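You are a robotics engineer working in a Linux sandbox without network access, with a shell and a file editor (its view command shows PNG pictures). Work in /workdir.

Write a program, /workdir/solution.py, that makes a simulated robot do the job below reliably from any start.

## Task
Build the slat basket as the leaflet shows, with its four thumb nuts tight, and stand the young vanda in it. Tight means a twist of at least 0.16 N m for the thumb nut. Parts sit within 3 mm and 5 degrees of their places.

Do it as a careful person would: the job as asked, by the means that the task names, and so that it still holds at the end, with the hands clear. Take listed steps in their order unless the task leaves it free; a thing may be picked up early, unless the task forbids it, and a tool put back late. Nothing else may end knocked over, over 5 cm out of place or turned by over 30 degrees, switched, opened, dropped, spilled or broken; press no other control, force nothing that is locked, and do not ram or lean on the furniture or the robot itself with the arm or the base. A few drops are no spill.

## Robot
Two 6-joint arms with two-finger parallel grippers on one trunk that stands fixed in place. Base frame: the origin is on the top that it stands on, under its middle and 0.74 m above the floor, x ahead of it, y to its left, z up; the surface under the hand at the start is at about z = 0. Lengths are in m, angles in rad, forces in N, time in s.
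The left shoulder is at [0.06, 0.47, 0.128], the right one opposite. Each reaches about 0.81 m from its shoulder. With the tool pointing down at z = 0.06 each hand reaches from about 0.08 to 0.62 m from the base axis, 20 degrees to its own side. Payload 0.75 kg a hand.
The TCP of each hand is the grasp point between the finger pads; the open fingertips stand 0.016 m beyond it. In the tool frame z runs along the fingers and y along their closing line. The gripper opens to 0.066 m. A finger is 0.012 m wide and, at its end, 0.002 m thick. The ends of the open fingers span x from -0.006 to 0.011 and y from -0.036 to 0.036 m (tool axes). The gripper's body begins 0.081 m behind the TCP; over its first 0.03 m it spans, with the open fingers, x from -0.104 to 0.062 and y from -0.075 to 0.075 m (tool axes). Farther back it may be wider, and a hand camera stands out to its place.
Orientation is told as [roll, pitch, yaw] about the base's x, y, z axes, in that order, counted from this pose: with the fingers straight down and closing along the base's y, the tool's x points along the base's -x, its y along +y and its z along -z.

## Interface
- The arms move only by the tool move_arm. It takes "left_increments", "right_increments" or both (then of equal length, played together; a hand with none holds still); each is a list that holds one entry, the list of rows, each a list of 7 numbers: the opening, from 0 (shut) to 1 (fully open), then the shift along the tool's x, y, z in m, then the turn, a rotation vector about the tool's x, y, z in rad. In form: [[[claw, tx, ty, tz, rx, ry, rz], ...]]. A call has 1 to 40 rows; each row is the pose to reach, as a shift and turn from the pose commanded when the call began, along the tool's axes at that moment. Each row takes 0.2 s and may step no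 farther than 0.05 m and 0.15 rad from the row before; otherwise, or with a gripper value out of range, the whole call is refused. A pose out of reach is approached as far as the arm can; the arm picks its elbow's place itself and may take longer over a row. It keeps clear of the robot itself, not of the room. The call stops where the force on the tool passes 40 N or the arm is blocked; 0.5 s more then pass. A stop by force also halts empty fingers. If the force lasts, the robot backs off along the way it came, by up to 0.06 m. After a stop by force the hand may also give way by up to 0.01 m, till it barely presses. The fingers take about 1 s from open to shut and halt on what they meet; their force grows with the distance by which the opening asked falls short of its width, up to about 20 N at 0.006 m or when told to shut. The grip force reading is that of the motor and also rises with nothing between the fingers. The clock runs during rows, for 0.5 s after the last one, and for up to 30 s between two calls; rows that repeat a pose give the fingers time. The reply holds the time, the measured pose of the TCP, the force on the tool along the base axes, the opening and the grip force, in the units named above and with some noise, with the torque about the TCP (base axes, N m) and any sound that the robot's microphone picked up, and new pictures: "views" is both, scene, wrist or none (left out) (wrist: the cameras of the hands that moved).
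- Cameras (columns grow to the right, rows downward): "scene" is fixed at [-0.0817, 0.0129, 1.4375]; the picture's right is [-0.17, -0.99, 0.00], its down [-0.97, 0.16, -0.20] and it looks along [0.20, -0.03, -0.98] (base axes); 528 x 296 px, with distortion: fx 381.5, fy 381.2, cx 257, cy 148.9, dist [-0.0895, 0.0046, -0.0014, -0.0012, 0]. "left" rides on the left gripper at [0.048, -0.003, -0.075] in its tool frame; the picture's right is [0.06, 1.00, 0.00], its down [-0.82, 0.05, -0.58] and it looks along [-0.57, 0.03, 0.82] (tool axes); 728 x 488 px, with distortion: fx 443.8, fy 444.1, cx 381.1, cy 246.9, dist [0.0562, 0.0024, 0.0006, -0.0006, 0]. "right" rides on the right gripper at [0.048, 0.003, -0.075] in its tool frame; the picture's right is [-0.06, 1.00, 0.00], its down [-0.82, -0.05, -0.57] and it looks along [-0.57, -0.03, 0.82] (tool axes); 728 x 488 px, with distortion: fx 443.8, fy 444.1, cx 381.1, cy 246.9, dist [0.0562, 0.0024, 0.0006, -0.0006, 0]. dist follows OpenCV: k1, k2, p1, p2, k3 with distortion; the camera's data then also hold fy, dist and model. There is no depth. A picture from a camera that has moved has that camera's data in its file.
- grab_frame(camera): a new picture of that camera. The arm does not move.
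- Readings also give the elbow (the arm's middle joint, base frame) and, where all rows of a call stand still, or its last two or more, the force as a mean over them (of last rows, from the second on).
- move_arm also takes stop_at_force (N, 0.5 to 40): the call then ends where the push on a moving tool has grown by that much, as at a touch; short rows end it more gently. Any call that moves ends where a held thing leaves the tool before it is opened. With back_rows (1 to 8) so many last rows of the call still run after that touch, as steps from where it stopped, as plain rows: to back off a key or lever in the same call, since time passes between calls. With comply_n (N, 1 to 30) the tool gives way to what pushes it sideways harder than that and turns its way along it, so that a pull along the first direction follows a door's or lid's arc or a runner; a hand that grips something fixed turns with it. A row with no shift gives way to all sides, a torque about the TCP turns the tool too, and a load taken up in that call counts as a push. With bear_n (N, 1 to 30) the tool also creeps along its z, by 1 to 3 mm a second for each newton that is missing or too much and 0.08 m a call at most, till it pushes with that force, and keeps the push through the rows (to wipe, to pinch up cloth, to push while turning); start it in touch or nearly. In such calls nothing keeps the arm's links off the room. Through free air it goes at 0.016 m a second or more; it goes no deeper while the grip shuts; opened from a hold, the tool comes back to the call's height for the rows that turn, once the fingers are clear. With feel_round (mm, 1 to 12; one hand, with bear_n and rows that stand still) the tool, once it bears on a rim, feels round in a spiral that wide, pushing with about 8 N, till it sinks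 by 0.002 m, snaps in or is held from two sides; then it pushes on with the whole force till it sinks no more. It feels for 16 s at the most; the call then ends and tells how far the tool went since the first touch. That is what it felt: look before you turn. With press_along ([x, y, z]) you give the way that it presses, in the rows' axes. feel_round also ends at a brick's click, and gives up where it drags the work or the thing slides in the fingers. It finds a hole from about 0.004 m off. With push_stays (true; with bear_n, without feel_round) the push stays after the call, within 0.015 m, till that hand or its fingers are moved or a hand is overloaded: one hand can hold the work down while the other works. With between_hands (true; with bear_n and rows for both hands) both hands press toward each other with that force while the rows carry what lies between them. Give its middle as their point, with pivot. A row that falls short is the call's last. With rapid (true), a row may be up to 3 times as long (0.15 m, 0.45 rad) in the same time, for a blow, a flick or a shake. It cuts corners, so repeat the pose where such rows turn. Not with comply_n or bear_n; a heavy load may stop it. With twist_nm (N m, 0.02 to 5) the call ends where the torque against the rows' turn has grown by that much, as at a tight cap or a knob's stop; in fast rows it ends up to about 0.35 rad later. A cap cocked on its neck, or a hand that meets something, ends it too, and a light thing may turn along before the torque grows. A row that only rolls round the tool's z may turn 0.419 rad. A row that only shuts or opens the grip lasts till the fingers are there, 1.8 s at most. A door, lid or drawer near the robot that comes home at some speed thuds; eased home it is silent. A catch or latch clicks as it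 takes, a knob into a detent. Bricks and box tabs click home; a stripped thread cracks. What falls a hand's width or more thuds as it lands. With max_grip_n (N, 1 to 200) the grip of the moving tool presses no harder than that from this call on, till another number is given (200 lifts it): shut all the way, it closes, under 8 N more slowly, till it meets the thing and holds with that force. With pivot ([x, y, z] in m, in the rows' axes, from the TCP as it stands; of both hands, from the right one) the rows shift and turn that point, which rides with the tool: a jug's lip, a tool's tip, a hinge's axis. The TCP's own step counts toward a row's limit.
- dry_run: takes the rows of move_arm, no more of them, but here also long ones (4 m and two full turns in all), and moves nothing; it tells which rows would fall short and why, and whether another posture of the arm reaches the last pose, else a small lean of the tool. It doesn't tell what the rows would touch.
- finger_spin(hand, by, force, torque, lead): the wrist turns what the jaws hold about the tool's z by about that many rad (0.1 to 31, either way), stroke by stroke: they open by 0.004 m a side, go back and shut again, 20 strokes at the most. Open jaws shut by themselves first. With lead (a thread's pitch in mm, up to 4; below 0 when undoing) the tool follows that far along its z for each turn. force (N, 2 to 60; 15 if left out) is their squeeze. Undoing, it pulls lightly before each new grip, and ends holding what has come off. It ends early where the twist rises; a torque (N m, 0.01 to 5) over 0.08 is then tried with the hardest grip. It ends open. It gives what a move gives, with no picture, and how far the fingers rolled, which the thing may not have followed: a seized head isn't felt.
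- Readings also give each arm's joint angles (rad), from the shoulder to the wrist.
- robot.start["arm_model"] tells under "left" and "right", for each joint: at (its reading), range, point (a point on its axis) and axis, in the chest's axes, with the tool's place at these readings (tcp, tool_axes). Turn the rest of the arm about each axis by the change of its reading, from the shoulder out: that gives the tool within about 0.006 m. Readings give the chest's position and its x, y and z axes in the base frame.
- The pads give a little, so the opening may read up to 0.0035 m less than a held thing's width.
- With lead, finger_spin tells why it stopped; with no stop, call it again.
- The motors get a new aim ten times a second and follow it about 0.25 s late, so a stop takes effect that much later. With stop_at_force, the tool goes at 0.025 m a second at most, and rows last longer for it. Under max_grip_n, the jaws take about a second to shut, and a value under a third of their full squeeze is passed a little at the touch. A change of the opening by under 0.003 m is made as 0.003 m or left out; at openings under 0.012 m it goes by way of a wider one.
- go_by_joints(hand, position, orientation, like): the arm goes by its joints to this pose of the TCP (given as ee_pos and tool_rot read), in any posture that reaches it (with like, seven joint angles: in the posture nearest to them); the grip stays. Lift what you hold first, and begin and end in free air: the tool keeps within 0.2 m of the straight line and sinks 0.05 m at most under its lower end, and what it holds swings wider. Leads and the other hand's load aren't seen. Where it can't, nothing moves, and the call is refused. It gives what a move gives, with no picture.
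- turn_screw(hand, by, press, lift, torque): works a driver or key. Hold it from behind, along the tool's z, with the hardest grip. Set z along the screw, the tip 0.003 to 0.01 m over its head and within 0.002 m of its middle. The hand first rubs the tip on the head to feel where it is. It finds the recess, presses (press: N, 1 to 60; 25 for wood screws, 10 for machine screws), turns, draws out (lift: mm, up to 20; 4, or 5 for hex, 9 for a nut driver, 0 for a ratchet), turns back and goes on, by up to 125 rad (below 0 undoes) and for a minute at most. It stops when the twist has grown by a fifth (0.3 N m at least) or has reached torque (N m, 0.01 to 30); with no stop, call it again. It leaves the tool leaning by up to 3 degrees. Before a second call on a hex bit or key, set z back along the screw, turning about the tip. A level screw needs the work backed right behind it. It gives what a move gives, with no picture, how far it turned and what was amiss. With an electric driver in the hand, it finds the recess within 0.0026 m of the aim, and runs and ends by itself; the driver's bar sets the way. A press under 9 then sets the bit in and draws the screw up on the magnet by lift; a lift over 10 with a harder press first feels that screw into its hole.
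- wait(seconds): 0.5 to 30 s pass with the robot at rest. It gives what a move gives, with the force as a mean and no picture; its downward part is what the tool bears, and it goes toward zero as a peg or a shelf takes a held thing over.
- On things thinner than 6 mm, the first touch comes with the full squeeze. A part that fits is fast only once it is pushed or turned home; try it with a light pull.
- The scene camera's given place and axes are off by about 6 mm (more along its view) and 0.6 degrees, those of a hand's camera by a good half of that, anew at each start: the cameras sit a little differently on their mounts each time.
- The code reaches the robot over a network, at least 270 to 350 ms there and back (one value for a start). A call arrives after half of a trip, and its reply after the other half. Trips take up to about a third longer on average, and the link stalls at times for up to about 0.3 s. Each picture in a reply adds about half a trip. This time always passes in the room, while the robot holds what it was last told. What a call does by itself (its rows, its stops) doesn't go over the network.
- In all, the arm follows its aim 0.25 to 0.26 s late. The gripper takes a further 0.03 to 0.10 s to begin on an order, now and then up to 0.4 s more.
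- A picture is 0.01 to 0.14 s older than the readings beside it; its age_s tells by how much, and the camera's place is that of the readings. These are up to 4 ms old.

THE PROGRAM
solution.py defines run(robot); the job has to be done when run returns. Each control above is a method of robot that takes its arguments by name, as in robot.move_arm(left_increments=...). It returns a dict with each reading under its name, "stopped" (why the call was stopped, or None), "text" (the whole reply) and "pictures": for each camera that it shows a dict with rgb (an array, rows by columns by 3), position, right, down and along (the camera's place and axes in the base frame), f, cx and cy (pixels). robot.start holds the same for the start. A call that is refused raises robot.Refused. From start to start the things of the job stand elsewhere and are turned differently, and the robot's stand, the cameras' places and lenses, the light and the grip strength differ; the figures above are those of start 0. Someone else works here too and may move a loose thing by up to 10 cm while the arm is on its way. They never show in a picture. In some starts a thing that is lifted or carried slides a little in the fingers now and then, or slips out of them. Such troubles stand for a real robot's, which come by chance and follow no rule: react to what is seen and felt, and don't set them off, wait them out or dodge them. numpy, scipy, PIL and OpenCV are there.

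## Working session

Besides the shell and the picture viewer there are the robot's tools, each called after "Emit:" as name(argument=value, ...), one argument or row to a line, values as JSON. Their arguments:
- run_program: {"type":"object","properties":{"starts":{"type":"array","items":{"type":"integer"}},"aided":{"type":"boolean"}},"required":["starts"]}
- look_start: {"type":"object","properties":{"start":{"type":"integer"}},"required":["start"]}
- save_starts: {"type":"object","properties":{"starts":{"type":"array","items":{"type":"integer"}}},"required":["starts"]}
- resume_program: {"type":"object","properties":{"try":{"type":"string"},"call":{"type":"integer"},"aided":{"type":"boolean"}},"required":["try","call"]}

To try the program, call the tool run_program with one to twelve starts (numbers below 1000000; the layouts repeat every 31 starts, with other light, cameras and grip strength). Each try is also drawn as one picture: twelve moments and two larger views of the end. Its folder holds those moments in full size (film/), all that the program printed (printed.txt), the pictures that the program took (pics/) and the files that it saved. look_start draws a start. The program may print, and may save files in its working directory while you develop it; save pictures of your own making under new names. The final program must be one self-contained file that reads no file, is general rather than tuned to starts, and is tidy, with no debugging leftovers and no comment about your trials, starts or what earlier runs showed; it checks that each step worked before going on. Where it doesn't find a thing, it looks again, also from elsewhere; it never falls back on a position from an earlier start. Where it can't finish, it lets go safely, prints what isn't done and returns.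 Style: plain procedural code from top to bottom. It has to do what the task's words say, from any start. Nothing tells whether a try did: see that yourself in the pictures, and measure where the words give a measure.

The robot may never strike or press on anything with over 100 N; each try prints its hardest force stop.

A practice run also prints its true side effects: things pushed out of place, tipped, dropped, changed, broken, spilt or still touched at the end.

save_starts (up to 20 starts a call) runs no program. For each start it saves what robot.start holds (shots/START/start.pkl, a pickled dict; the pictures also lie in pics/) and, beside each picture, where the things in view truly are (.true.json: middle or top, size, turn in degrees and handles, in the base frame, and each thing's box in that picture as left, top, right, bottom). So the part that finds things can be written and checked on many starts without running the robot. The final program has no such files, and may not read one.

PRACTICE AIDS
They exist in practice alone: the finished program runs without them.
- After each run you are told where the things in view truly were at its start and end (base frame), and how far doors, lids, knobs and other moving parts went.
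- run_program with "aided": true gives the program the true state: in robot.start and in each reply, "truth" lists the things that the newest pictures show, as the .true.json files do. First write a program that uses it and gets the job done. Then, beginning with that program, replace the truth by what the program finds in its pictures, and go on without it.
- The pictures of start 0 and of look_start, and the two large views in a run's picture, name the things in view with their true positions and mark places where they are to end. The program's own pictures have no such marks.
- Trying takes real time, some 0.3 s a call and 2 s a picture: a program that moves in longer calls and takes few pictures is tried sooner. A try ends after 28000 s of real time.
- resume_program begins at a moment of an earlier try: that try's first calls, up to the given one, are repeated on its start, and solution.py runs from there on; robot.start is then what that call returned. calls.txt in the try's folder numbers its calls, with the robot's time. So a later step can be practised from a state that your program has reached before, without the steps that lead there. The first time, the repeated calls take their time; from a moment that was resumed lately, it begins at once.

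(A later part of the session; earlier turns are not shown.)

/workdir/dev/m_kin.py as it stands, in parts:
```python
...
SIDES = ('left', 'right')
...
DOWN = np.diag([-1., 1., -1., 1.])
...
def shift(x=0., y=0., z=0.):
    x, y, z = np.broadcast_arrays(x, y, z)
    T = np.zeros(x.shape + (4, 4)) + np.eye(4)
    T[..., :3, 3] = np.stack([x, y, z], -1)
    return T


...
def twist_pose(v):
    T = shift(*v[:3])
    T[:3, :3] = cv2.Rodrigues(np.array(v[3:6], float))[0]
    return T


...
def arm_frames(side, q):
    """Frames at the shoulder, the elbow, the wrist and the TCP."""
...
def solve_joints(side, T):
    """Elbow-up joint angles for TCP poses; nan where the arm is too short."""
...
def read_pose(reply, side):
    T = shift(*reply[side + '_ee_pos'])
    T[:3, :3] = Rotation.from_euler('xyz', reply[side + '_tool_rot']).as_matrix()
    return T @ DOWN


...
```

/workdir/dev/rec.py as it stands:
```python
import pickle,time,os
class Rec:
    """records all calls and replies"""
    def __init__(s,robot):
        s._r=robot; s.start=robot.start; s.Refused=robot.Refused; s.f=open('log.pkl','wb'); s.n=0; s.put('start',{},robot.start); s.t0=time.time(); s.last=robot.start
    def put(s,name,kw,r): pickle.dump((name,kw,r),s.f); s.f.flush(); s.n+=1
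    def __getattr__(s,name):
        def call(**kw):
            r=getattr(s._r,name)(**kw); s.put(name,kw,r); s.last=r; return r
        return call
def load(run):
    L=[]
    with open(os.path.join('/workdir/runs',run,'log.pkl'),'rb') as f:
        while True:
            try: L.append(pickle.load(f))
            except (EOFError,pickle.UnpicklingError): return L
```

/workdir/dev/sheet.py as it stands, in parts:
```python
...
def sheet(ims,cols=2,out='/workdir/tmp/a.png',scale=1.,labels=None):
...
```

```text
truly, at the start (base frame, m): dark slat middle [0.408, -0.192, 0.007], turned 3.0 degrees; dark slat middle [0.392, -0.147, 0.007], turned -4.0 degrees; pale slat middle [0.441, 0.209, 0.007], turned 16.0 degrees; pale slat middle [0.275, 0.214, 0.007], turned -4.0 degrees; pale slat middle [0.442, -0.091, 0.007], turned 4.0 degrees; pale slat middle [0.412, -0.244, 0.007], turned -174.0 degrees; dark slat middle [0.485, 0.312, 0.007], turned -165.0 degrees; dark slat middle [0.241, 0.402, 0.007], turned -25.0 degrees; pale slat middle [0.269, 0.153, 0.007], turned -5.0 degrees; pale slat middle [0.16, -0.288, 0.007], turned 67.0 degrees; pale slat middle [0.193, -0.107, 0.007], turned 15.0 degrees; pale slat middle [0.11, 0.205, 0.007], turned -105.0 degrees; hanger strap middle [0.274, 0.282, 0.03], turned -5.0 degrees; hanger strap middle [0.345, -0.402, 0.03], turned 159.0 degrees; young vanda middle [0.578, -0.329, 0.1], turned 85.0 degrees; thumb nut middle [0.199, 0.098, 0.006], turned 79.0 degrees
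truly, at the end (base frame, m): dark slat middle [0.408, -0.192, 0.007], turned 3.0 degrees; dark slat middle [0.392, -0.147, 0.007], turned -4.0 degrees; pale slat middle [0.441, 0.209, 0.007], turned 16.0 degrees; pale slat middle [0.275, 0.214, 0.007], turned -4.0 degrees; pale slat middle [0.442, -0.091, 0.007], turned 4.0 degrees; pale slat middle [0.412, -0.244, 0.007], turned -174.0 degrees; dark slat middle [0.485, 0.312, 0.007], turned -165.0 degrees; dark slat middle [0.241, 0.402, 0.007], turned -25.0 degrees; pale slat middle [0.269, 0.153, 0.007], turned -5.0 degrees; pale slat middle [0.16, -0.288, 0.007], turned 67.0 degrees; pale slat middle [0.193, -0.107, 0.007], turned 15.0 degrees; pale slat middle [0.11, 0.205, 0.007], turned -105.0 degrees; hanger strap middle [0.274, 0.282, 0.03], turned -5.0 degrees; hanger strap middle [0.345, -0.402, 0.03], turned 159.0 degrees; young vanda middle [0.578, -0.329, 0.1], turned 85.0 degrees; thumb nut middle [0.199, 0.098, 0.006], turned 79.0 degrees
1.1  2.3 -1.4] dq [  1.9  12.6 -11.3  -4.5   4.4   0.3] off [  1.3 -10.   -9.   -1.2  -5.6   2.3] edge [ 1.  1. -1. -1. -1.  1.] sag [ -0.8 -10.5  -6.8   1.    0.5  -1.3] play [2.9 6.  6.5 3.9 4.4 3.7]
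35 near right 103.0 None err [-0.1  0.8 -2.9] dq [-0.3  5.6  2.9  3.7 -4.   2.3] off [ -3.3 -22.1  -3.3   1.2   0.1  -7.3] edge [-1. -1.  1.  1. -1. -1.] sag [ -0.7 -13.3  -8.3  -0.9   2.5  -2.5] play [2.8 6.7 6.1 3.5 3.9 4. ]
36 near right 106.0 None err [ 1.6  0.6 -0.5] dq [-0.2  2.  -1.3 -4.7 -5.1 -2.5] off [  2.4  -8.6 -13.1   0.3   3.6   3.9] edge [ 1.  1. -1. -1. -1.  1.] sag [ -0.5 -14.3  -7.6   1.5   5.   -1.3] play [2.8 6.4 6.  3.5 3.3 4.3]
37 fine right 107.4 None err [-0.8  0.1 -0.7] dq [ 0.1  3.4 -2.7  3.4  5.4 -1.4] off [  2.2 -24.1   1.    1.6   2.9   4.4] edge [ 1. -1.  1.  1.  1.  1.] sag [ -0.6 -16.   -6.3  -0.2   2.3  -0.6] play [2.8 6.4 6.  3.1 2.7 4.3]
38 fine right 108.6 None err [ 0.1 -0.5 -1.5] dq [-0.3  2.4  1.6 -1.2  0.1 -1.1] off [  1.8 -24.8  -1.9  -2.   -0.5   4.8] edge [ 0.8 -1.   1.  -1.  -1.   1. ] sag [ -0.6 -17.2  -7.1   0.4   2.2  -0. ] play [2.8 6.4 6.  3.1 2.7 4.3]
39 fine right 109.8 None err [-0.1  0.8  0.6] dq [ 0.8  1.5 -4.2  0.9  2.3 -0.4] off [  1.4 -25.1  -8.8   2.6  -2.7   4.6] edge [ 1. -1. -1.  1. -1.  1.] sag [ -1.  -17.9  -5.   -0.    1.1   0.2] play [2.8 6.4 6.  3.1 2.7 4.3]
40 down right 111.7 None err [-0.9 -0.4  0. ] dq [ 0.9 -4.6  6.9  0.8 -5.   6.7] off [-2.7 -6.9 -5.9 -2.3  3.4 -2.3] edge [-0.3  1.   1.  -0.5 -1.   1. ] sag [ -1.  -15.6  -8.4  -0.    3.6  -3.2] play [2.8 7.  5.1 3.1 2.1 4.3]
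41 fine right 112.9 None err [-0.1 -1.1  0.3] dq [-1.8 -1.7  1.5  1.4  2.8 -4.1] off [ -2.   -6.9 -15.1  -4.5   2.9  -3.4] edge [-1.  1. -1. -1.  1. -1.] sag [ -0.1 -14.7  -9.2  -0.8   2.2  -1.2] play [2.8 7.2 5.3 3.1 2.  3.8]
42 fine right 114.1 None err [ 0.  -0.8  0.5] dq [ 0.2 -0.1 -1.5 -2.6  5.3 -2.3] off [  2.6  -7.4 -13.   -1.2  -5.1   5. ] edge [ 1.  1. -1. -1. -1.  1.] sag [ -0.2 -14.7  -8.4   0.5  -0.5   0. ] play [2.8 7.2 5.3 3.1 2.  4.1]
45 up right 120.3 None err [-0.5 -1.8 -1. ] dq [-2.8 -7.5 12.9  2.8 -6.  -5.3] off [  5.4 -14.3 -26.6   0.8   7.6   9.4] edge [ 1. -1. -1.  1.  1.  1.] sag [  1.2 -10.9 -14.9  -0.8   2.6   2.7] play [3.2 6.3 6.9 3.1 2.7 4.7]
46 park right 122.9 None err [-0.4  1.8  1.3] dq [ 6.8 -3.9 -1.8 -0.1 -5.1 11. ] off [ -8.7 -13.3  -6.2   2.3  10.4 -13. ] edge [-1. -1.  1.  1.  1. -1.] sag [ -2.2  -8.9 -14.   -0.8   5.1  -2.8] play [4.  6.  7.1 3.1 3.3 6. ]
real 158.14300918579102

start 9: the program ran to its end; ended at 123 s after 46 calls; force stops 0; side effects: none; picture: runs/007_start9/film.png
truly, at the start (base frame, m): dark slat middle [0.502, -0.323, 0.007], turned -1.0 degrees; dark slat middle [0.447, -0.277, 0.007], turned 7.0 degrees; pale slat middle [0.399, 0.149, 0.007], turned 6.0 degrees; pale slat middle [0.486, 0.283, 0.007], turned 164.0 degrees; pale slat middle [0.438, -0.226, 0.007], turned -3.0 degrees; pale slat middle [0.244, -0.264, 0.007], turned -3.0 degrees; dark slat middle [0.444, 0.101, 0.007], turned 2.0 degrees; dark slat middle [0.4, 0.047, 0.007], turned 1.0 degrees; pale slat middle [0.135, 0.071, 0.007], turned 55.0 degrees; pale slat middle [0.255, -0.31, 0.007], turned -1.0 degrees; pale slat middle [0.183, -0.181, 0.007], turned 20.0 degrees; pale slat middle [0.192,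 0.321, 0.007], turned -62.0 degrees; hanger strap middle [0.204, 0.186, 0.03], turned -171.0 degrees; hanger strap middle [0.279, -0.439, 0.03], turned 159.0 degrees; young vanda middle [0.516, -0.436, 0.1], turned -137.0 degrees; thumb nut middle [0.23, -0.057, 0.006], turned -67.0 degrees
truly, at the end (base frame, m): dark slat middle [0.502, -0.323, 0.007], turned -1.0 degrees; dark slat middle [0.447, -0.277, 0.007], turned 7.0 degrees; pale slat middle [0.399, 0.149, 0.007], turned 6.0 degrees; pale slat middle [0.486, 0.283, 0.007], turned 164.0 degrees; pale slat middle [0.438, -0.226, 0.007], turned -3.0 degrees; pale slat middle [0.244, -0.264, 0.007], turned -3.0 degrees; dark slat middle [0.444, 0.101, 0.007], turned 2.0 degrees; dark slat middle [0.4, 0.047, 0.007], turned 1.0 degrees; pale slat middle [0.135, 0.071, 0.007], turned 55.0 degrees; pale slat middle [0.255, -0.31, 0.007], turned -1.0 degrees; pale slat middle [0.183, -0.181, 0.007], turned 20.0 degrees; pale slat middle [0.192, 0.321, 0.007], turned -62.0 degrees; hanger strap middle [0.204, 0.186, 0.03], turned -171.0 degrees; hanger strap middle [0.279, -0.439, 0.03], turned 159.0 degrees; young vanda middle [0.516, -0.436, 0.1], turned -137.0 degrees; thumb nut middle [0.23, -0.057, 0.006], turned -67.0 degrees
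9.3 None err [ 1.2  1.  -0.6] dq [-0.6  5.4 -4.9 -2.6  0.5 -2.4] off [  5.2  -6.3 -10.9  -3.4  -3.8   7.7] edge [ 1.  1. -1. -1. -1.  1.] sag [ 1.9 -9.6 -6.9  0.7  0.7  3.7] play [3.1 6.  5.8 5.1 4.3 3. ]
35 near right 103.3 None err [-1.9  2.2 -3.6] dq [ 6.1  6.   4.8  3.3 -5.3  6.8] off [ -7.3 -21.6  -6.    2.4   1.8  -6.1] edge [-1. -1.  1.  1. -1. -1.] sag [ -1.2 -12.6  -9.3  -1.    3.4   0.3] play [3.8 6.7 5.2 5.1 3.6 3.9]
36 near right 106.2 None err [ 1.5 -1.8 -0.5] dq [-3.5 -2.3  5.1 -3.6 -3.2 -4.9] off [  6.1  -3.6 -19.7  -2.4   2.9   9.1] edge [ 1.  1. -1. -1. -1.  1.] sag [  0.6 -11.5 -11.9   0.9   4.9   2.8] play [4.2 7.  5.8 5.1 3.2 4.4]
37 fine right 107.6 None err [-1.4  0.4 -0.6] dq [ 1.5 -0.9  3.4  3.6 -2.2  6.9] off [  3.3  -3.6 -21.1   2.3  10.3   0.3] edge [ 1.  1. -1.  1.  1.  1.] sag [ -0.2 -11.  -13.6  -1.    6.   -0.7] play [4.2 7.  6.2 5.1 3.2 3.6]
38 fine right 108.9 None err [ 0.9 -1.1 -0.6] dq [-2.3 -0.5  2.8 -1.8 -1.3 -5. ] off [ -2.2  -3.5 -22.6  -4.2  10.6   0.7] edge [-1.  1. -1. -1.  1. -1.] sag [  0.9 -10.8 -15.   -0.1   6.7   1.8] play [4.2 7.  6.2 5.1 3.2 3. ]
39 fine right 110.1 None err [-2.4  1.5 -0.3] dq [ 4.2  0.5  0.2  5.  -0.   2.4] off [  1.   -4.3 -21.4  -0.   10.    2.4] edge [ 1.  1. -1.  1.  1.  1.] sag [ -1.2 -11.  -15.1  -2.6   6.7   0.6] play [4.2 7.  6.2 5.1 3.2 2.7]
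40 down right 111.8 None err [ 3.5 -1.4  0.5] dq [-6.   2.6 -5.6 -5.4  3.6 -5.9] off [ 0.6 -6.6 -3.3 -2.2 -0.1  3.8] edge [-1.  1.  1. -1. -1. -1.] sag [  1.8 -12.3 -12.3   0.1   4.9   3.6] play [3.5 6.7 6.9 4.4 3.7 2.7]
41 fine right 113.0 None err [-0.5  0.5 -1.3] dq [ 1.1  2.5  0.6  1.  -1.4 -0. ] off [  4.2 -21.5  -6.1   3.6   2.7   6.3] edge [ 1. -1.  1.  1. -1.  1.] sag [  1.2 -13.6 -12.6  -0.3   5.6   3.6] play [3.4 6.7 6.8 4.3 3.7 2.7]
42 fine right 114.3 None err [-0.5 -0.7 -1.1] dq [ 1.4  2.7 -0.3 -2.9  4.9  5.9] off [ -3.2 -23.  -12.5  -0.1   4.4   0.4] edge [-0.9 -1.  -0.  -0.6  1.   1. ] sag [  1.2 -14.9 -12.6  -0.3   3.2   0.6] play [3.4 6.7 6.8 4.3 3.7 2.7]
45 up right 120.0 None err [-2.7  0.3  0.8] dq [ 5.3 -2.3  0.2  2.6  3.6  0.8] off [ -0.7 -19.3 -19.7   1.3   3.2   2.6] edge [ 1. -1. -1.  1.  1.  1.] sag [ -1.4 -13.8 -12.7  -1.6   1.4   0.2] play [2.7 6.4 6.8 4.3 3.2 2.6]
46 park right 122.8 None err [0.1 1.1 3.3] dq [  3.2  -0.  -12.7   0.9   3.8   5.5] off [ -7.4 -20.2   6.8   1.7   0.8  -7.9] edge [-1. -1.  1.  1.  1. -1.] sag [ -3.  -13.8  -6.4  -2.1  -0.5  -2.5] play [3.1 6.4 8.4 4.2 2.8 3.3]
real 149.78394484519958

start 12: the program ran to its end; ended at 128 s after 46 calls; force stops 0; side effects: none; picture: runs/007_start12/film.png
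truly, at the start (base frame, m): dark slat middle [0.387, -0.047, 0.007], turned -6.0 degrees; dark slat middle [0.385, -0.116, 0.007], turned -4.0 degrees; pale slat middle [0.459, 0.323, 0.007], turned -84.0 degrees; pale slat middle [0.243, 0.257, 0.007], turned 7.0 degrees; pale slat middle [0.285, -0.353, 0.007], turned -31.0 degrees; pale slat middle [0.129, -0.102, 0.007], turned 2.0 degrees; dark slat middle [0.063, 0.186, 0.007], turned 78.0 degrees; dark slat middle [0.393, 0.214, 0.007], turned 0.0 degrees; pale slat middle [0.226, 0.196, 0.007], turned -10.0 degrees; pale slat middle [0.292, -0.161, 0.007], turned 3.0 degrees; pale slat middle [0.16, -0.027, 0.007], turned -6.0 degrees; pale slat middle [0.24, 0.307, 0.007], turned 1.0 degrees; hanger strap middle [0.342, 0.398, 0.03], turned 129.0 degrees; hanger strap middle [0.512, -0.323, 0.03], turned 172.0 degrees; young vanda middle [0.473, -0.229, 0.1], turned 11.0 degrees; thumb nut middle [0.227, 0.36, 0.006], turned -128.0 degrees
truly, at the end (base frame, m): dark slat middle [0.387, -0.047, 0.007], turned -6.0 degrees; dark slat middle [0.385, -0.116, 0.007], turned -4.0 degrees; pale slat middle [0.459, 0.323, 0.007], turned -84.0 degrees; pale slat middle [0.243, 0.257, 0.007], turned 7.0 degrees; pale slat middle [0.285, -0.353, 0.007], turned -31.0 degrees; pale slat middle [0.129, -0.102, 0.007], turned 2.0 degrees; dark slat middle [0.063, 0.186, 0.007], turned 78.0 degrees; dark slat middle [0.393, 0.214, 0.007], turned 0.0 degrees; pale slat middle [0.226, 0.196, 0.007], turned -10.0 degrees; pale slat middle [0.292, -0.161, 0.007], turned 3.0 degrees; pale slat middle [0.16, -0.027, 0.007], turned -6.0 degrees; pale slat middle [0.24, 0.307, 0.007], turned 1.0 degrees; hanger strap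 middle [0.342, 0.398, 0.03], turned 129.0 degrees; hanger strap middle [0.512, -0.323, 0.03], turned 172.0 degrees; young vanda middle [0.473, -0.229, 0.1], turned 11.0 degrees; thumb nut middle [0.227, 0.36, 0.006], turned -128.0 degrees
err [ 2.3  1.5 -1.4] dq [-3.2  3.8 -0.1 -1.9 -9.8 -1. ] off [  4.9  -3.5 -17.3  -2.3   1.7   2.9] edge [ 1.  1. -1. -1. -1.  1.] sag [ 1.2 -8.5 -9.1  1.2  2.1 -1.1] play [2.5 6.4 8.2 4.2 4.1 3.6]
35 near right 106.5 None err [-1.1  2.3 -2.8] dq [ 3.8  8.8 -1.3  4.9 -0.4  6.4] off [ -5.2 -23.7   0.4   0.4  -1.6 -11.1] edge [-1. -1.  1.  1. -1. -1.] sag [ -0.7 -12.9  -8.5  -1.3   2.3  -4.3] play [3.  7.5 8.4 4.2 4.1 4.4]
36 near right 109.6 None err [-0.1 -1.1  0.7] dq [ 2.3 -6.3  7.  -7.8 -4.5  0.6] off [ -0.1   0.9 -23.9   2.4   2.7  -0.5] edge [ 1.  1. -1. -1. -1.  1.] sag [ -1.9  -9.7 -12.    2.6   4.6  -4.6] play [2.7 8.2 9.2 3.2 3.6 4.3]
37 fine right 111.1 None err [-0.2 -0.1  0.3] dq [ 0.6  1.  -2.5 -0.8  4.2 -3.2] off [ -5.2  -2.5 -18.7   6.7   3.9  -1.5] edge [-1.  1. -1.  1.  1. -0.] sag [ -2.2 -10.2 -10.7   3.    2.5  -4.6] play [2.7 8.1 8.9 3.3 3.1 4.3]
38 fine right 112.4 None err [-0.7 -0.9 -0.9] dq [-0.5  1.5  0.9  1.6  4.8 -1.7] off [ -4.4 -17.5  -2.7   4.8  -5.4   1.5] edge [-1.  -0.7  1.   1.  -1.   1. ] sag [ -2.  -10.2 -11.2   2.2   0.1  -3.7] play [2.7 8.1 8.9 3.3 3.6 4.3]
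39 fine right 113.7 None err [ 0.2 -0.1 -1. ] dq [-1.7  1.2  1.6  2.7 -2.  -1.2] off [ -0.8 -19.5 -16.7  -3.8  -1.6   1.8] edge [-0.2 -1.  -0.4 -1.  -1.   1. ] sag [ -2.  -10.8 -11.2   0.9   1.1  -3.1] play [2.7 8.1 8.9 3.3 3.4 4.3]
40 down right 115.4 None err [ 0.1 -0.8  0.3] dq [-1.6 -1.1  0.6  1.   2.2 -0.8] off [ 2.3 -1.6 -2.9 -3.4 -4.5  2. ] edge [ 1.  1.  1. -1. -1.  1.] sag [ -1.2 -10.3 -11.5   0.4  -0.   -2.7] play [2.7 8.2 8.8 3.3 3.7 4.3]
41 fine right 116.7 None err [ 0.4 -0.7 -1.2] dq [-1.1  2.3  0.7 -1.2  1.1  0.2] off [  2.6  -4.3 -12.3  -1.7  -4.8   1.4] edge [ 1.  1. -0. -1. -1.  1.] sag [ -0.6 -11.4 -11.5   1.   -0.6  -2.8] play [2.7 8.2 8.8 3.3 3.7 4.3]
42 fine right 118.0 None err [1.  2.1 1.4] dq [ -0.7   3.5 -10.    3.    1.5  -1.2] off [  2.7 -23.2 -10.3   1.3  -5.7   1.6] edge [ 1.  -1.  -1.   1.  -1.   0.7] sag [ -0.3 -13.2  -6.5  -0.5  -1.3  -2.8] play [2.7 8.2 8.8 3.3 3.7 4.3]
45 up right 124.4 None err [1.7 1.  0. ] dq [-3.5  6.9 -8.7  1.8  2.9 -0.1] off [  5.8 -28.3  -6.6  -5.6  -0.5   1.6] edge [ 1. -1. -1. -1.  1.  1.] sag [  1.4 -16.6  -2.1  -1.4  -2.8  -2.8] play [3.1 9.1 7.8 3.3 3.3 4.3]
46 park right 127.3 None err [-0.1  1.5 -2.1] dq [ 7.3 -1.6  8.7 -3.3 -9.1  5.1] off [ -9.  -24.   -3.    5.2   9.7 -12.2] edge [-1. -1.  1.  1.  1. -1.] sag [ -2.3 -15.8  -6.4   0.3   1.8  -5.3] play [4.  8.9 6.8 3.7 4.4 4.9]
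real 153.22098183631897

start 13: the program ran to its end; ended at 124 s after 46 calls; force stops 0; side effects: none; picture: runs/007_start13/film.png
truly, at the start (base frame, m): dark slat middle [0.447, 0.08, 0.007], turned 1.0 degrees; dark slat middle [0.44, -0.007, 0.007], turned -3.0 degrees; pale slat middle [0.42, 0.509, 0.007], turned -152.0 degrees; pale slat middle [0.251, 0.36, 0.007], turned 5.0 degrees; pale slat middle [0.44, -0.08, 0.007], turned -29.0 degrees; pale slat middle [0.222, -0.01, 0.007], turned 3.0 degrees; dark slat middle [0.233, 0.557, 0.007], turned -60.0 degrees; dark slat middle [0.433, 0.343, 0.007], turned 7.0 degrees; pale slat middle [0.224, 0.302, 0.007], turned -14.0 degrees; pale slat middle [0.263, -0.052, 0.007], turned 1.0 degrees; pale slat middle [0.192, 0.07, 0.007], turned -1.0 degrees; pale slat middle [0.268, 0.412, 0.007], turned 1.0 degrees; hanger strap middle [0.259, 0.451, 0.03], turned 5.0 degrees; hanger strap middle [0.202, -0.134, 0.03], turned 143.0 degrees; young vanda middle [0.559, -0.197, 0.1], turned 0.0 degrees; thumb nut middle [0.139, 0.359, 0.006], turned 36.0 degrees
truly, at the end (base frame, m): dark slat middle [0.447, 0.08, 0.007], turned 1.0 degrees; dark slat middle [0.44, -0.007, 0.007], turned -3.0 degrees; pale slat middle [0.42, 0.509, 0.007], turned -152.0 degrees; pale slat middle [0.251, 0.36, 0.007], turned 5.0 degrees; pale slat middle [0.44, -0.08, 0.007], turned -29.0 degrees; pale slat middle [0.222, -0.01, 0.007], turned 3.0 degrees; dark slat middle [0.233, 0.557, 0.007], turned -60.0 degrees; dark slat middle [0.433, 0.343, 0.007], turned 7.0 degrees; pale slat middle [0.224, 0.302, 0.007], turned -14.0 degrees; pale slat middle [0.263, -0.052, 0.007], turned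 1.0 degrees; pale slat middle [0.192, 0.07, 0.007], turned -1.0 degrees; pale slat middle [0.268, 0.412, 0.007], turned 1.0 degrees; hanger strap middle [0.259, 0.451, 0.03], turned 5.0 degrees; hanger strap middle [0.202, -0.134, 0.03], turned 143.0 degrees; young vanda middle [0.559, -0.197, 0.1], turned 0.0 degrees; thumb nut middle [0.139, 0.359, 0.006], turned 36.0 degrees
0.0 None err [ 0.9  0.3 -2. ] dq [-1.9  6.1 -1.1  0.   0.3  0.1] off [  3.8  -5.3 -14.6  -1.5  -4.4   2.8] edge [ 1.  1. -1. -1. -1.  1.] sag [-0.3 -9.8 -7.6  1.8 -0.6 -1.2] play [3.4 6.9 7.4 3.3 3.7 4. ]
35 near right 104.0 None err [ 1.5 -0.1 -2.9] dq [-3.1 10.1 -2.6 -0.3  1.9 -2. ] off [ -0.5 -26.9   2.4  -1.2  -6.2  -3.2] edge [-1. -1.  1. -1. -1. -1.] sag [  1.3 -14.9  -6.3   2.   -1.6  -0.2] play [3.  8.1 7.7 3.3 3.9 3.8]
36 near right 107.1 None err [0.7 0.9 0.4] dq [ 0.6  4.3 -7.8 -1.8  4.4 -2.1] off [  3.7 -11.1  -6.2   2.3  -9.9   5.7] edge [ 1.   1.  -1.  -0.4 -1.   1. ] sag [  1.  -17.1  -2.4   2.   -3.8   0.9] play [2.9 7.6 6.8 3.3 4.4 4.1]
37 fine right 108.6 None err [-0.7  0.4 -2.6] dq [-0.   3.7  3.3  4.2 -3.6  0.3] off [  1.2 -28.3   1.1   1.1  -4.7   4.6] edge [ 0. -1.  1.  1. -1.  1.] sag [  1.  -18.9  -4.   -0.1  -2.    0.7] play [2.9 8.  6.4 3.3 4.  4.1]
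38 fine right 109.8 None err [-0.9 -0.3 -2.1] dq [0.6 3.5 1.9 1.6 1.7 0.4] off [  0.7 -30.4 -12.3  -5.    0.3   2.6] edge [ 0.1 -1.  -1.  -1.   1.   0.6] sag [  1.  -20.6  -5.   -0.9  -2.9   0.7] play [2.9 8.  6.4 3.5 4.  4.1]
39 fine right 111.1 None err [ 1.2  0.4 -0.5] dq [ 0.5  1.6 -0.7 -5.1 -3.9  2.3] off [ -2.2 -30.3 -10.6   0.6  -3.   -1.8] edge [-0.9 -1.  -1.  -1.  -1.  -0.1] sag [  1.  -21.5  -4.6   1.6  -1.    0.7] play [2.9 8.  6.4 3.5 4.  4.1]
40 down right 112.8 None err [-0.  -0.1  2.1] dq [ 0.2 -5.2  0.7 -0.6 -0.8  1.3] off [-2.1 -8.2  1.   5.8 -4.1 -4.6] edge [-1.  1.  1.  1. -1. -1.] sag [  0.9 -18.8  -5.    1.9  -0.5   0.1] play [2.9 8.7 6.3 3.6 3.9 4.1]
41 fine right 114.1 None err [-0.4  0.   1.9] dq [ 0.2 -4.7  0.6  1.2  0.1  1. ] off [-2.2 -5.5 -6.6  4.3  0.8 -4.9] edge [-1.   1.  -0.2  1.   0.4 -1. ] sag [  0.8 -16.5  -5.    1.3  -0.5  -0.4] play [2.9 9.2 6.3 3.6 3.9 4.1]
42 fine right 115.4 None err [ 0.3 -0.8  0.3] dq [-0.8 -1.3  0.9 -1.8  1.3 -1.4] off [ -1.3  -6.  -12.2  -0.5  -0.8  -3. ] edge [-1.   1.  -1.  -1.   0.3 -1. ] sag [  1.2 -15.9  -5.4   2.2  -0.5   0.3] play [2.9 9.4 6.3 3.6 3.9 4.1]
45 up right 121.6 None err [-1.  -0.9  0. ] dq [ 3.1 -2.8  3.6 -3.8  1.7  0.4] off [  1.  -22.4 -15.3   2.5   1.7   4. ] edge [ 1. -1. -1. -1.  1.  1.] sag [ -0.4 -14.4  -7.2   4.1  -1.4   0.1] play [2.5 9.  6.7 3.6 3.7 4. ]
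46 park right 124.3 None err [-2.5 -0.2  1.6] dq [-0.4 -9.3  3.7  4.7  0.6 -4.5] off [ -2.5 -14.2  -4.2   3.    1.7   0.7] edge [-1. -1.  1.  1.  1. -1.] sag [-0.2 -9.8 -9.1  1.8 -1.7  2.4] play [2.5 7.9 6.3 3.  3.6 3.5]
real 159.60435485839844
```

```bash
cd /workdir && cat > tmp/fr.py <<'E'
import sys; sys.path.insert(0,'dev')
from m_move import *; import rec,glob,os
np.set_printoptions(suppress=True,linewidth=200,precision=1)
D=[]
for run in sorted(glob.glob('runs/007_*')):
    L=rec.load(os.path.basename(run))
    if len(L)<10: continue
    cmd={}; prev=L[0][2]
    for name,kw,r in L[1:]:
        if name=='go_by_joints':
            T=shift(*kw['position']); T[:3,:3]=Rotation.from_euler('xyz',kw['orientation']).as_matrix(); cmd[kw['hand']]=T@DOWN
        else:
            for s in SIDES:
                if s+'_increments' in kw:
                    rows=kw[s+'_increments'][0]; Ts=np.array([cmd[s]@twist_pose(x[1:]) for x in rows]); cmd[s]=Ts[-1]
                    qc=solve_joints(s,Ts); q=solve_joints(s,read_pose(r,s)); q0=solve_joints(s,read_pose(prev,s))
                    D.append((run,s,qc[-1]-q,q,q-q0,len(rows),np.allclose(rows[-1],rows[-2]) if len(rows)>1 else False))
        prev=r
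def feats(s,q):
    sh,el,wr,tcp=arm_frames(s,q); d=np.array([np.cos(q[0]),np.sin(q[0]),0])
    return (el[:3,3]-sh[:3,3])@d,(wr[:3,3]-el[:3,3])@d,(tcp[:3,3]-wr[:3,3])@d,(tcp[:3,3]-wr[:3,3])@np.cross([0,0,1],d)
for j in range(6):
    S=[d for d in D if abs(d[4][j])>.015 and d[6]]
    y=np.array([d[2][j] for d in S])*1000; F=np.array([feats(d[1],d[3]) for d in S]); sg=np.sign([d[4][j] for d in S])
    A=np.c_[np.ones(len(S)),F,sg,sg[:,None]*F[:,:3]]
    x=np.linalg.lstsq(A,y,rcond=None)[0]; e=y-A@x
    ids=[(d[0],d[1]) for d in S]; U=sorted(set(ids)); G=np.array([[i==u for u in U] for i in ids],float)
    x2=np.linalg.lstsq(np.c_[G,G*sg[:,None]],e,rcond=None)[0]; e2=e-np.c_[G,G*sg[:,None]]@x2
    A0=np.c_[np.ones(len(S)),sg]; x0=np.linalg.lstsq(A0,y,rcond=None)[0]
    print(j,len(S),'plain',x0,np.std(y-A0@x0).round(1),'full',x,e.std().round(1),'perarm',e2.std().round(1),x2[:len(U)].std().round(1),x2[len(U):].std().round(1))
E
python3 tmp/fr.py
cat > dev/ls.py <<'E'
# contact sheet of a run's pictures: ls.py run out [call numbers]
import sys; sys.path.insert(0,'/workdir/dev')
import rec; from sheet import sheet
L=rec.load(sys.argv[1]); ks=[int(a) for a in sys.argv[3:]]
if not ks: print([k for k,l in enumerate(L) if l[2].get('pictures')]); sys.exit()
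ims=[];lab=[]
for k in ks:
    for c,p in L[k][2]['pictures'].items(): ims.append(p['rgb']); lab.append(f'{k} {c}')
sheet(ims,2 if len(ims)<=6 else 3,f'/workdir/tmp/{sys.argv[2]}.png',labels=lab,scale=1 if len(ims)<=6 else .75)
E
python3 dev/ls.py 007_start9 a
```

```text
0 239 plain [0.1 2.8] 3.6 full [ -1.3  -2.8   5.2   1.   20.9  26.2  -6.8 -78.5 -25.6] 3.5 perarm 3.2 0.9 1.1
1 240 plain [-10.8   6.7] 6.1 full [-13.5 -58.2  12.1 -15.7   8.2   0.7  35.1  25.3  16.9] 3.9 perarm 3.5 1.0 1.3
2 261 plain [-7.8  6.6] 6.0 full [ 12.    7.6 -69.6 -12.5  -4.3  12.1  -3.9 -17.6   4.7] 5.9 perarm 5.5 1.7 1.6
3 164 plain [-0.1  3.7] 3.1 full [  4.6   0.8 -16.5  -0.1  21.6   2.2  -5.4   3.1  -2.1] 2.9 perarm 2.5 1.1 1.2
4 250 plain [0.4 3.4] 4.2 full [-21.7  10.9  69.3 -42.1  -2.   -6.2  -4.1  31.8 -61.6] 4.1 perarm 3.6 1.4 1.2
5 240 plain [0.  3.3] 4.3 full [  3.7  -1.9 -12.9   6.   14.    4.9  -0.1  -4.5 -24.6] 4.2 perarm 3.7 1.2 1.4
[0, 6, 7, 8, 9, 11, 12, 13, 14, 15, 22, 23, 27, 28, 29, 30, 32, 33, 34, 35, 36, 43, 44]
```

```bash
cd /workdir && cat >> tmp/fr.py <<'E'
print()
runs=sorted(set(d[0] for d in D)); M=np.array([[np.r_[d[2]*1000,d[4]*1000,d[3]] for d in D if d[0]==r] for r in runs if sum(d[0]==r for d in D)==44] or [0])
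from collections import Counter; print(Counter(d[0] for d in D))
R=[[d for d in D if d[0]==r and d[6]] for r in runs]; n=min(len(r) for r in R)
for k in range(-n+2,-n+16):
    o=np.array([r[k][2] for r in R])*1000; print(R[0][k][1],R[0][k][5],'dq',R[0][k][4]*1000,'mean',o.mean(0),'sd',o.std(0))
E
python3 tmp/fr.py | tail -15; python3 dev/ls.py 007_start9 a 6 8 9 11 12 13 14 15 16 ; grep -n survey runs/007_start9/printed.txt | cut -c1-40
```

```text
Counter({'runs/007_start0': 44, 'runs/007_start12': 44, 'runs/007_start13': 44, 'runs/007_start2': 44, 'runs/007_start3': 44, 'runs/007_start4': 44, 'runs/007_start5': 44, 'runs/007_start7': 44, 'runs/007_start8': 44, 'runs/007_start9': 44})
left 17 dq [-236.5  304.1 -396.8  181.9 -106.9 1339.1] mean [ -2.6  -6.  -14.2   3.5  -1.7   4.1] sd [ 1.6  7.6 14.5  3.1  6.   3.4]
left 12 dq [  175.2 -1103.5  1260.7  -189.9  -384.1  -107.4] mean [  4.5 -10.9   0.2  -3.3  -5.5   0.6] sd [7.8 3.4 3.3 4.9 2.9 8.6]
left 11 dq [ 576.1  418.5 -198.2   96.2 -229.5  493.8] mean [  1.1  -1.3 -17.7   3.3  -1.7   1. ] sd [3.5 3.4 4.8 3.6 2.9 5.4]
left 19 dq [  -82.4   156.7  -345.3   -14.6   745.9 -1612.9] mean [ -3.   -3.4 -13.5   1.    3.4  -3.2] sd [1.6 1.4 2.6 1.1 2.  2.4]
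left 15 dq [ -437.9  -110.6   152.3  -262.   -252.9 -1657.7] mean [ -3.6 -18.8  -1.1  -4.   -5.8  -4.6] sd [3.5 1.6 3.1 3.  2.9 4.7]
left 14 dq [ 394.9 -182.9  168.5 -223.7  456.7 1361.3] mean [ 3.9 -9.8 -2.3 -6.   5.1  5. ] sd [2.7 2.5 2.1 1.8 2.3 2.7]
left 10 dq [-471.7  520.4 -180.2  585.7 -437.  -213.4] mean [ -1.3  -3.8 -12.1   2.6  -4.8  -0.7] sd [3.1 2.2 4.9 3.  4.  3. ]
left 15 dq [ 347.4  -45.    58.9    3.7   -6.8 1551. ] mean [  2.9 -25.7   1.4  -0.6  -4.6   2.6] sd [2.1 2.5 3.5 1.9 3.  3.3]
left 10 dq [-150.8  283.4 -224.9   -5.5  -73.6 -849.1] mean [ -1.7  -4.7 -15.3  -1.1  -1.2  -3.7] sd [1.3 2.9 4.3 2.9 4.2 3. ]
left 2 dq [-0.9 -0.2  8.4  4.5  8.9 -1.6] mean [  0.9 -10.6  -8.8  -2.1   3.2  -0.1] sd [2.6 9.7 9.2 2.4 4.7 3.3]
left 2 dq [-1.4 -0.4  1.6 -0.8 -6.1 -8.3] mean [  0.4 -17.5  -6.5  -0.1  -0.4   2.4] sd [ 2.9 10.8  7.1  2.5  5.7  4.7]
left 2 dq [ 0.5 -2.5 -5.4 -3.7 -2.   9.1] mean [ -0.3 -20.5  -8.1   0.7   0.2   2.3] sd [2.4 9.2 6.2 3.4 3.7 3.4]
left 4 dq [  2.1  -0.2  36.9   5.3 -31.6 -10.8] mean [ 0.9 -6.  -0.1 -0.3 -4.9  0. ] sd [2.3 2.5 2.7 3.2 3.  4.7]
left 2 dq [ -4.1   1.1 -13.1  -8.1  10.    9.4] mean [  1.4 -11.9  -4.9   0.8  -2.8   0.3] sd [3.2 7.7 5.4 3.7 3.2 4.5]
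3:6 survey left 16.1 None err [ 0.1 -1.3
4:7 survey left 19.5 None err [-2.6  2.1
5:8 survey left 22.7 None err [ 1.1 -1.5
6:9 survey left 27.4 None err [ 2.  -0.3
7:11 survey left 34.9 None err [ 1.4  1.
8:12 survey left 38.7 None err [-2.7  1.
20:27 survey right 73.8 None err [ 1.8  
21:28 survey right 77.2 None err [-3.1 -
22:29 survey right 80.5 None err [ 2.  -
23:30 survey right 85.2 None err [-0.4  
24:32 survey right 92.6 None err [ 0.5  
25:33 survey right 96.3 None err [-0.4 -
```

```bash
cd /workdir && python3 dev/ls.py 007_start9 a 6 7 8 9 11 12 27 28 29 30 32 33
```

```text
(no output)
```

View /workdir/tmp/a.png

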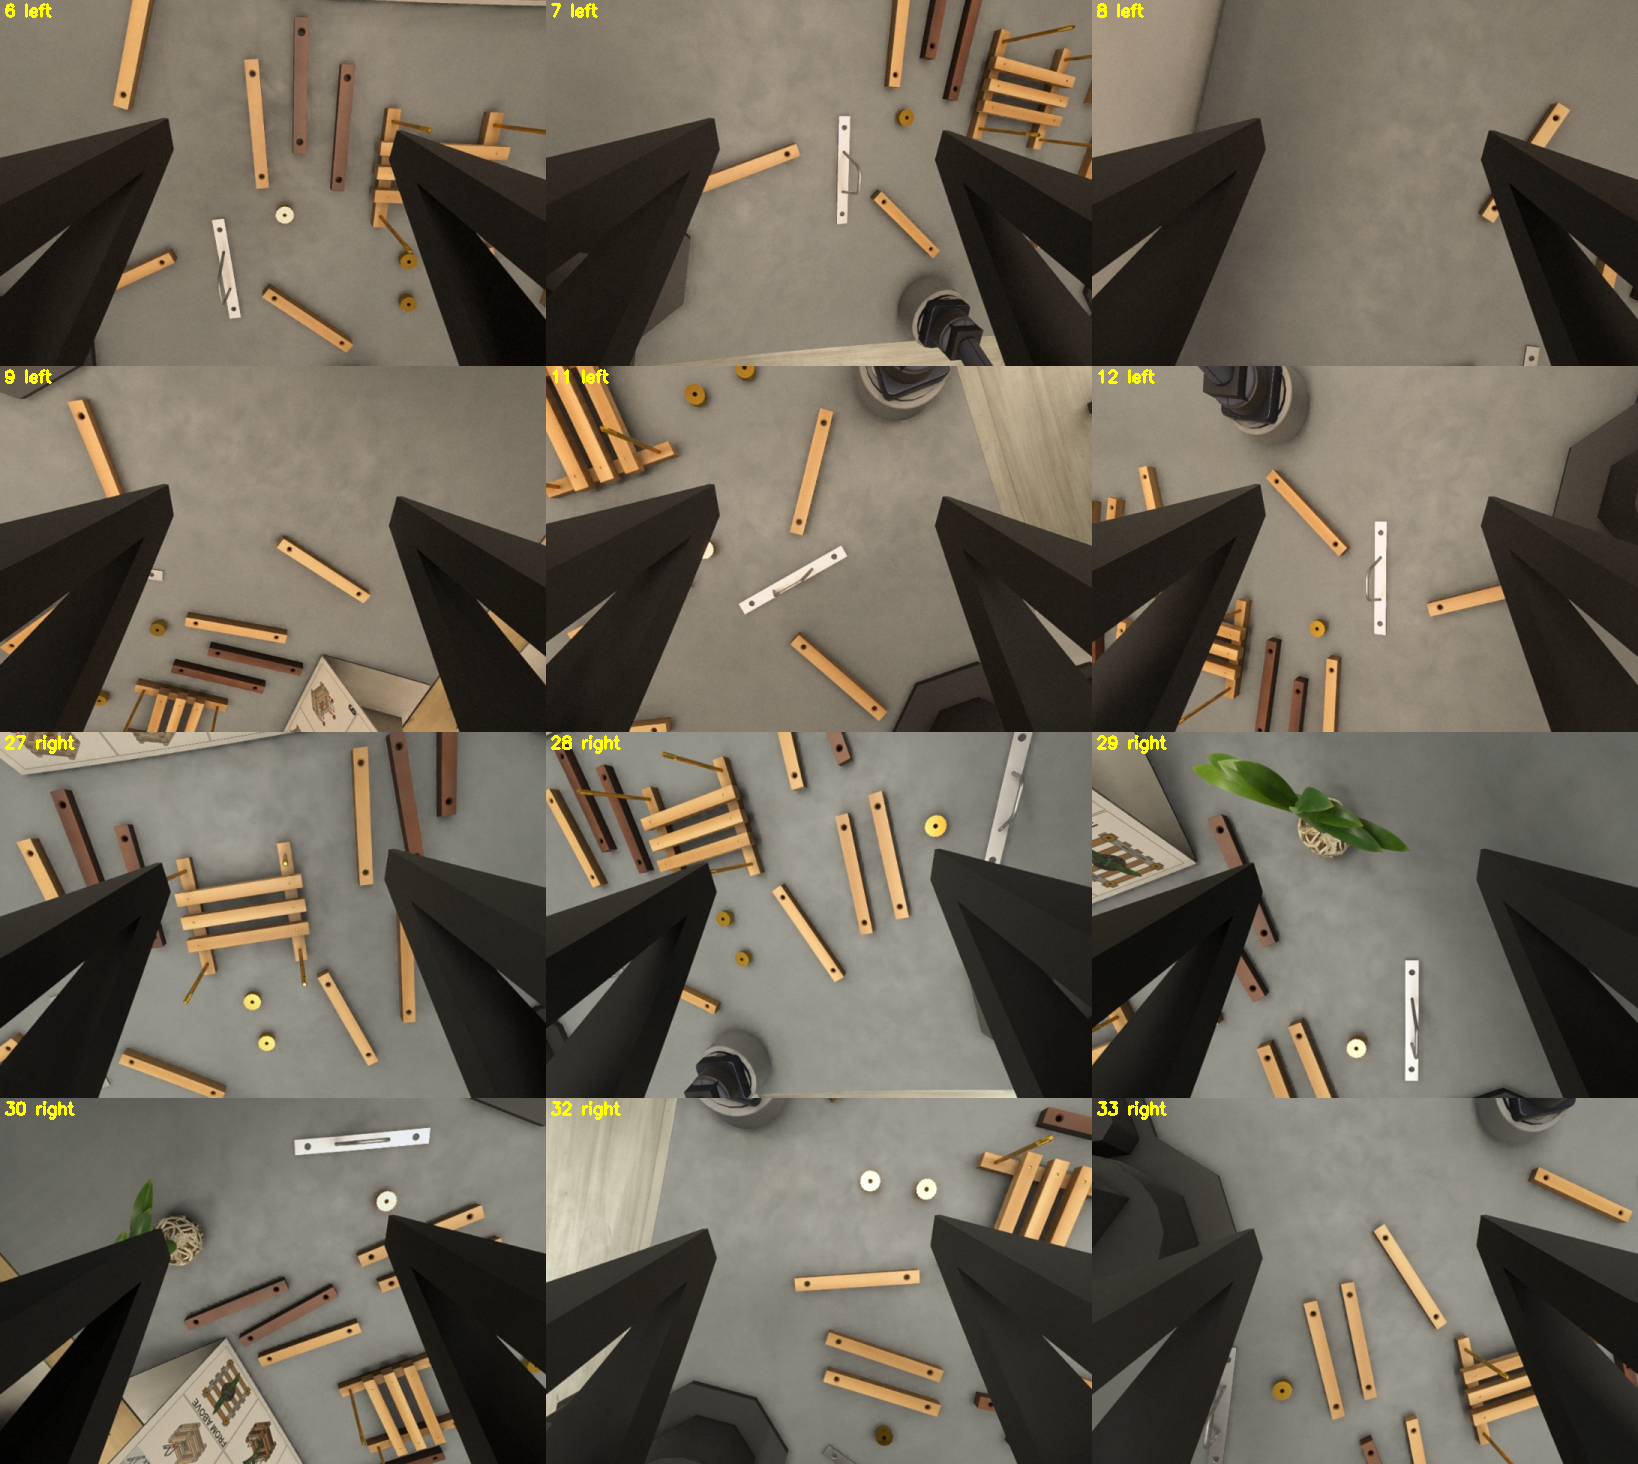

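```bash
cd /workdir && python3 - <<'E'
import sys; sys.path.insert(0,'dev')
import rec,numpy as np,cv2,pickle; from sheet import sheet
L=pickle.load(open('runs/005_start0/log.pkl','rb'))
ims=[]
for k in (4,5,6,7):
    im=(255*(L[k][1]['pictures']['left']['rgb']/255.)**.5).astype(np.uint8); print(L[k][1]['left_grip_width'])
    for x in range(0,728,50): im[::4,x]=(0,255,255)
    for y in range(0,488,50): im[y,::4]=(0,255,255)
    ims.append(im)
sheet(ims,2)
E
```

```text
0.066
0.033
0.016
0.0
```

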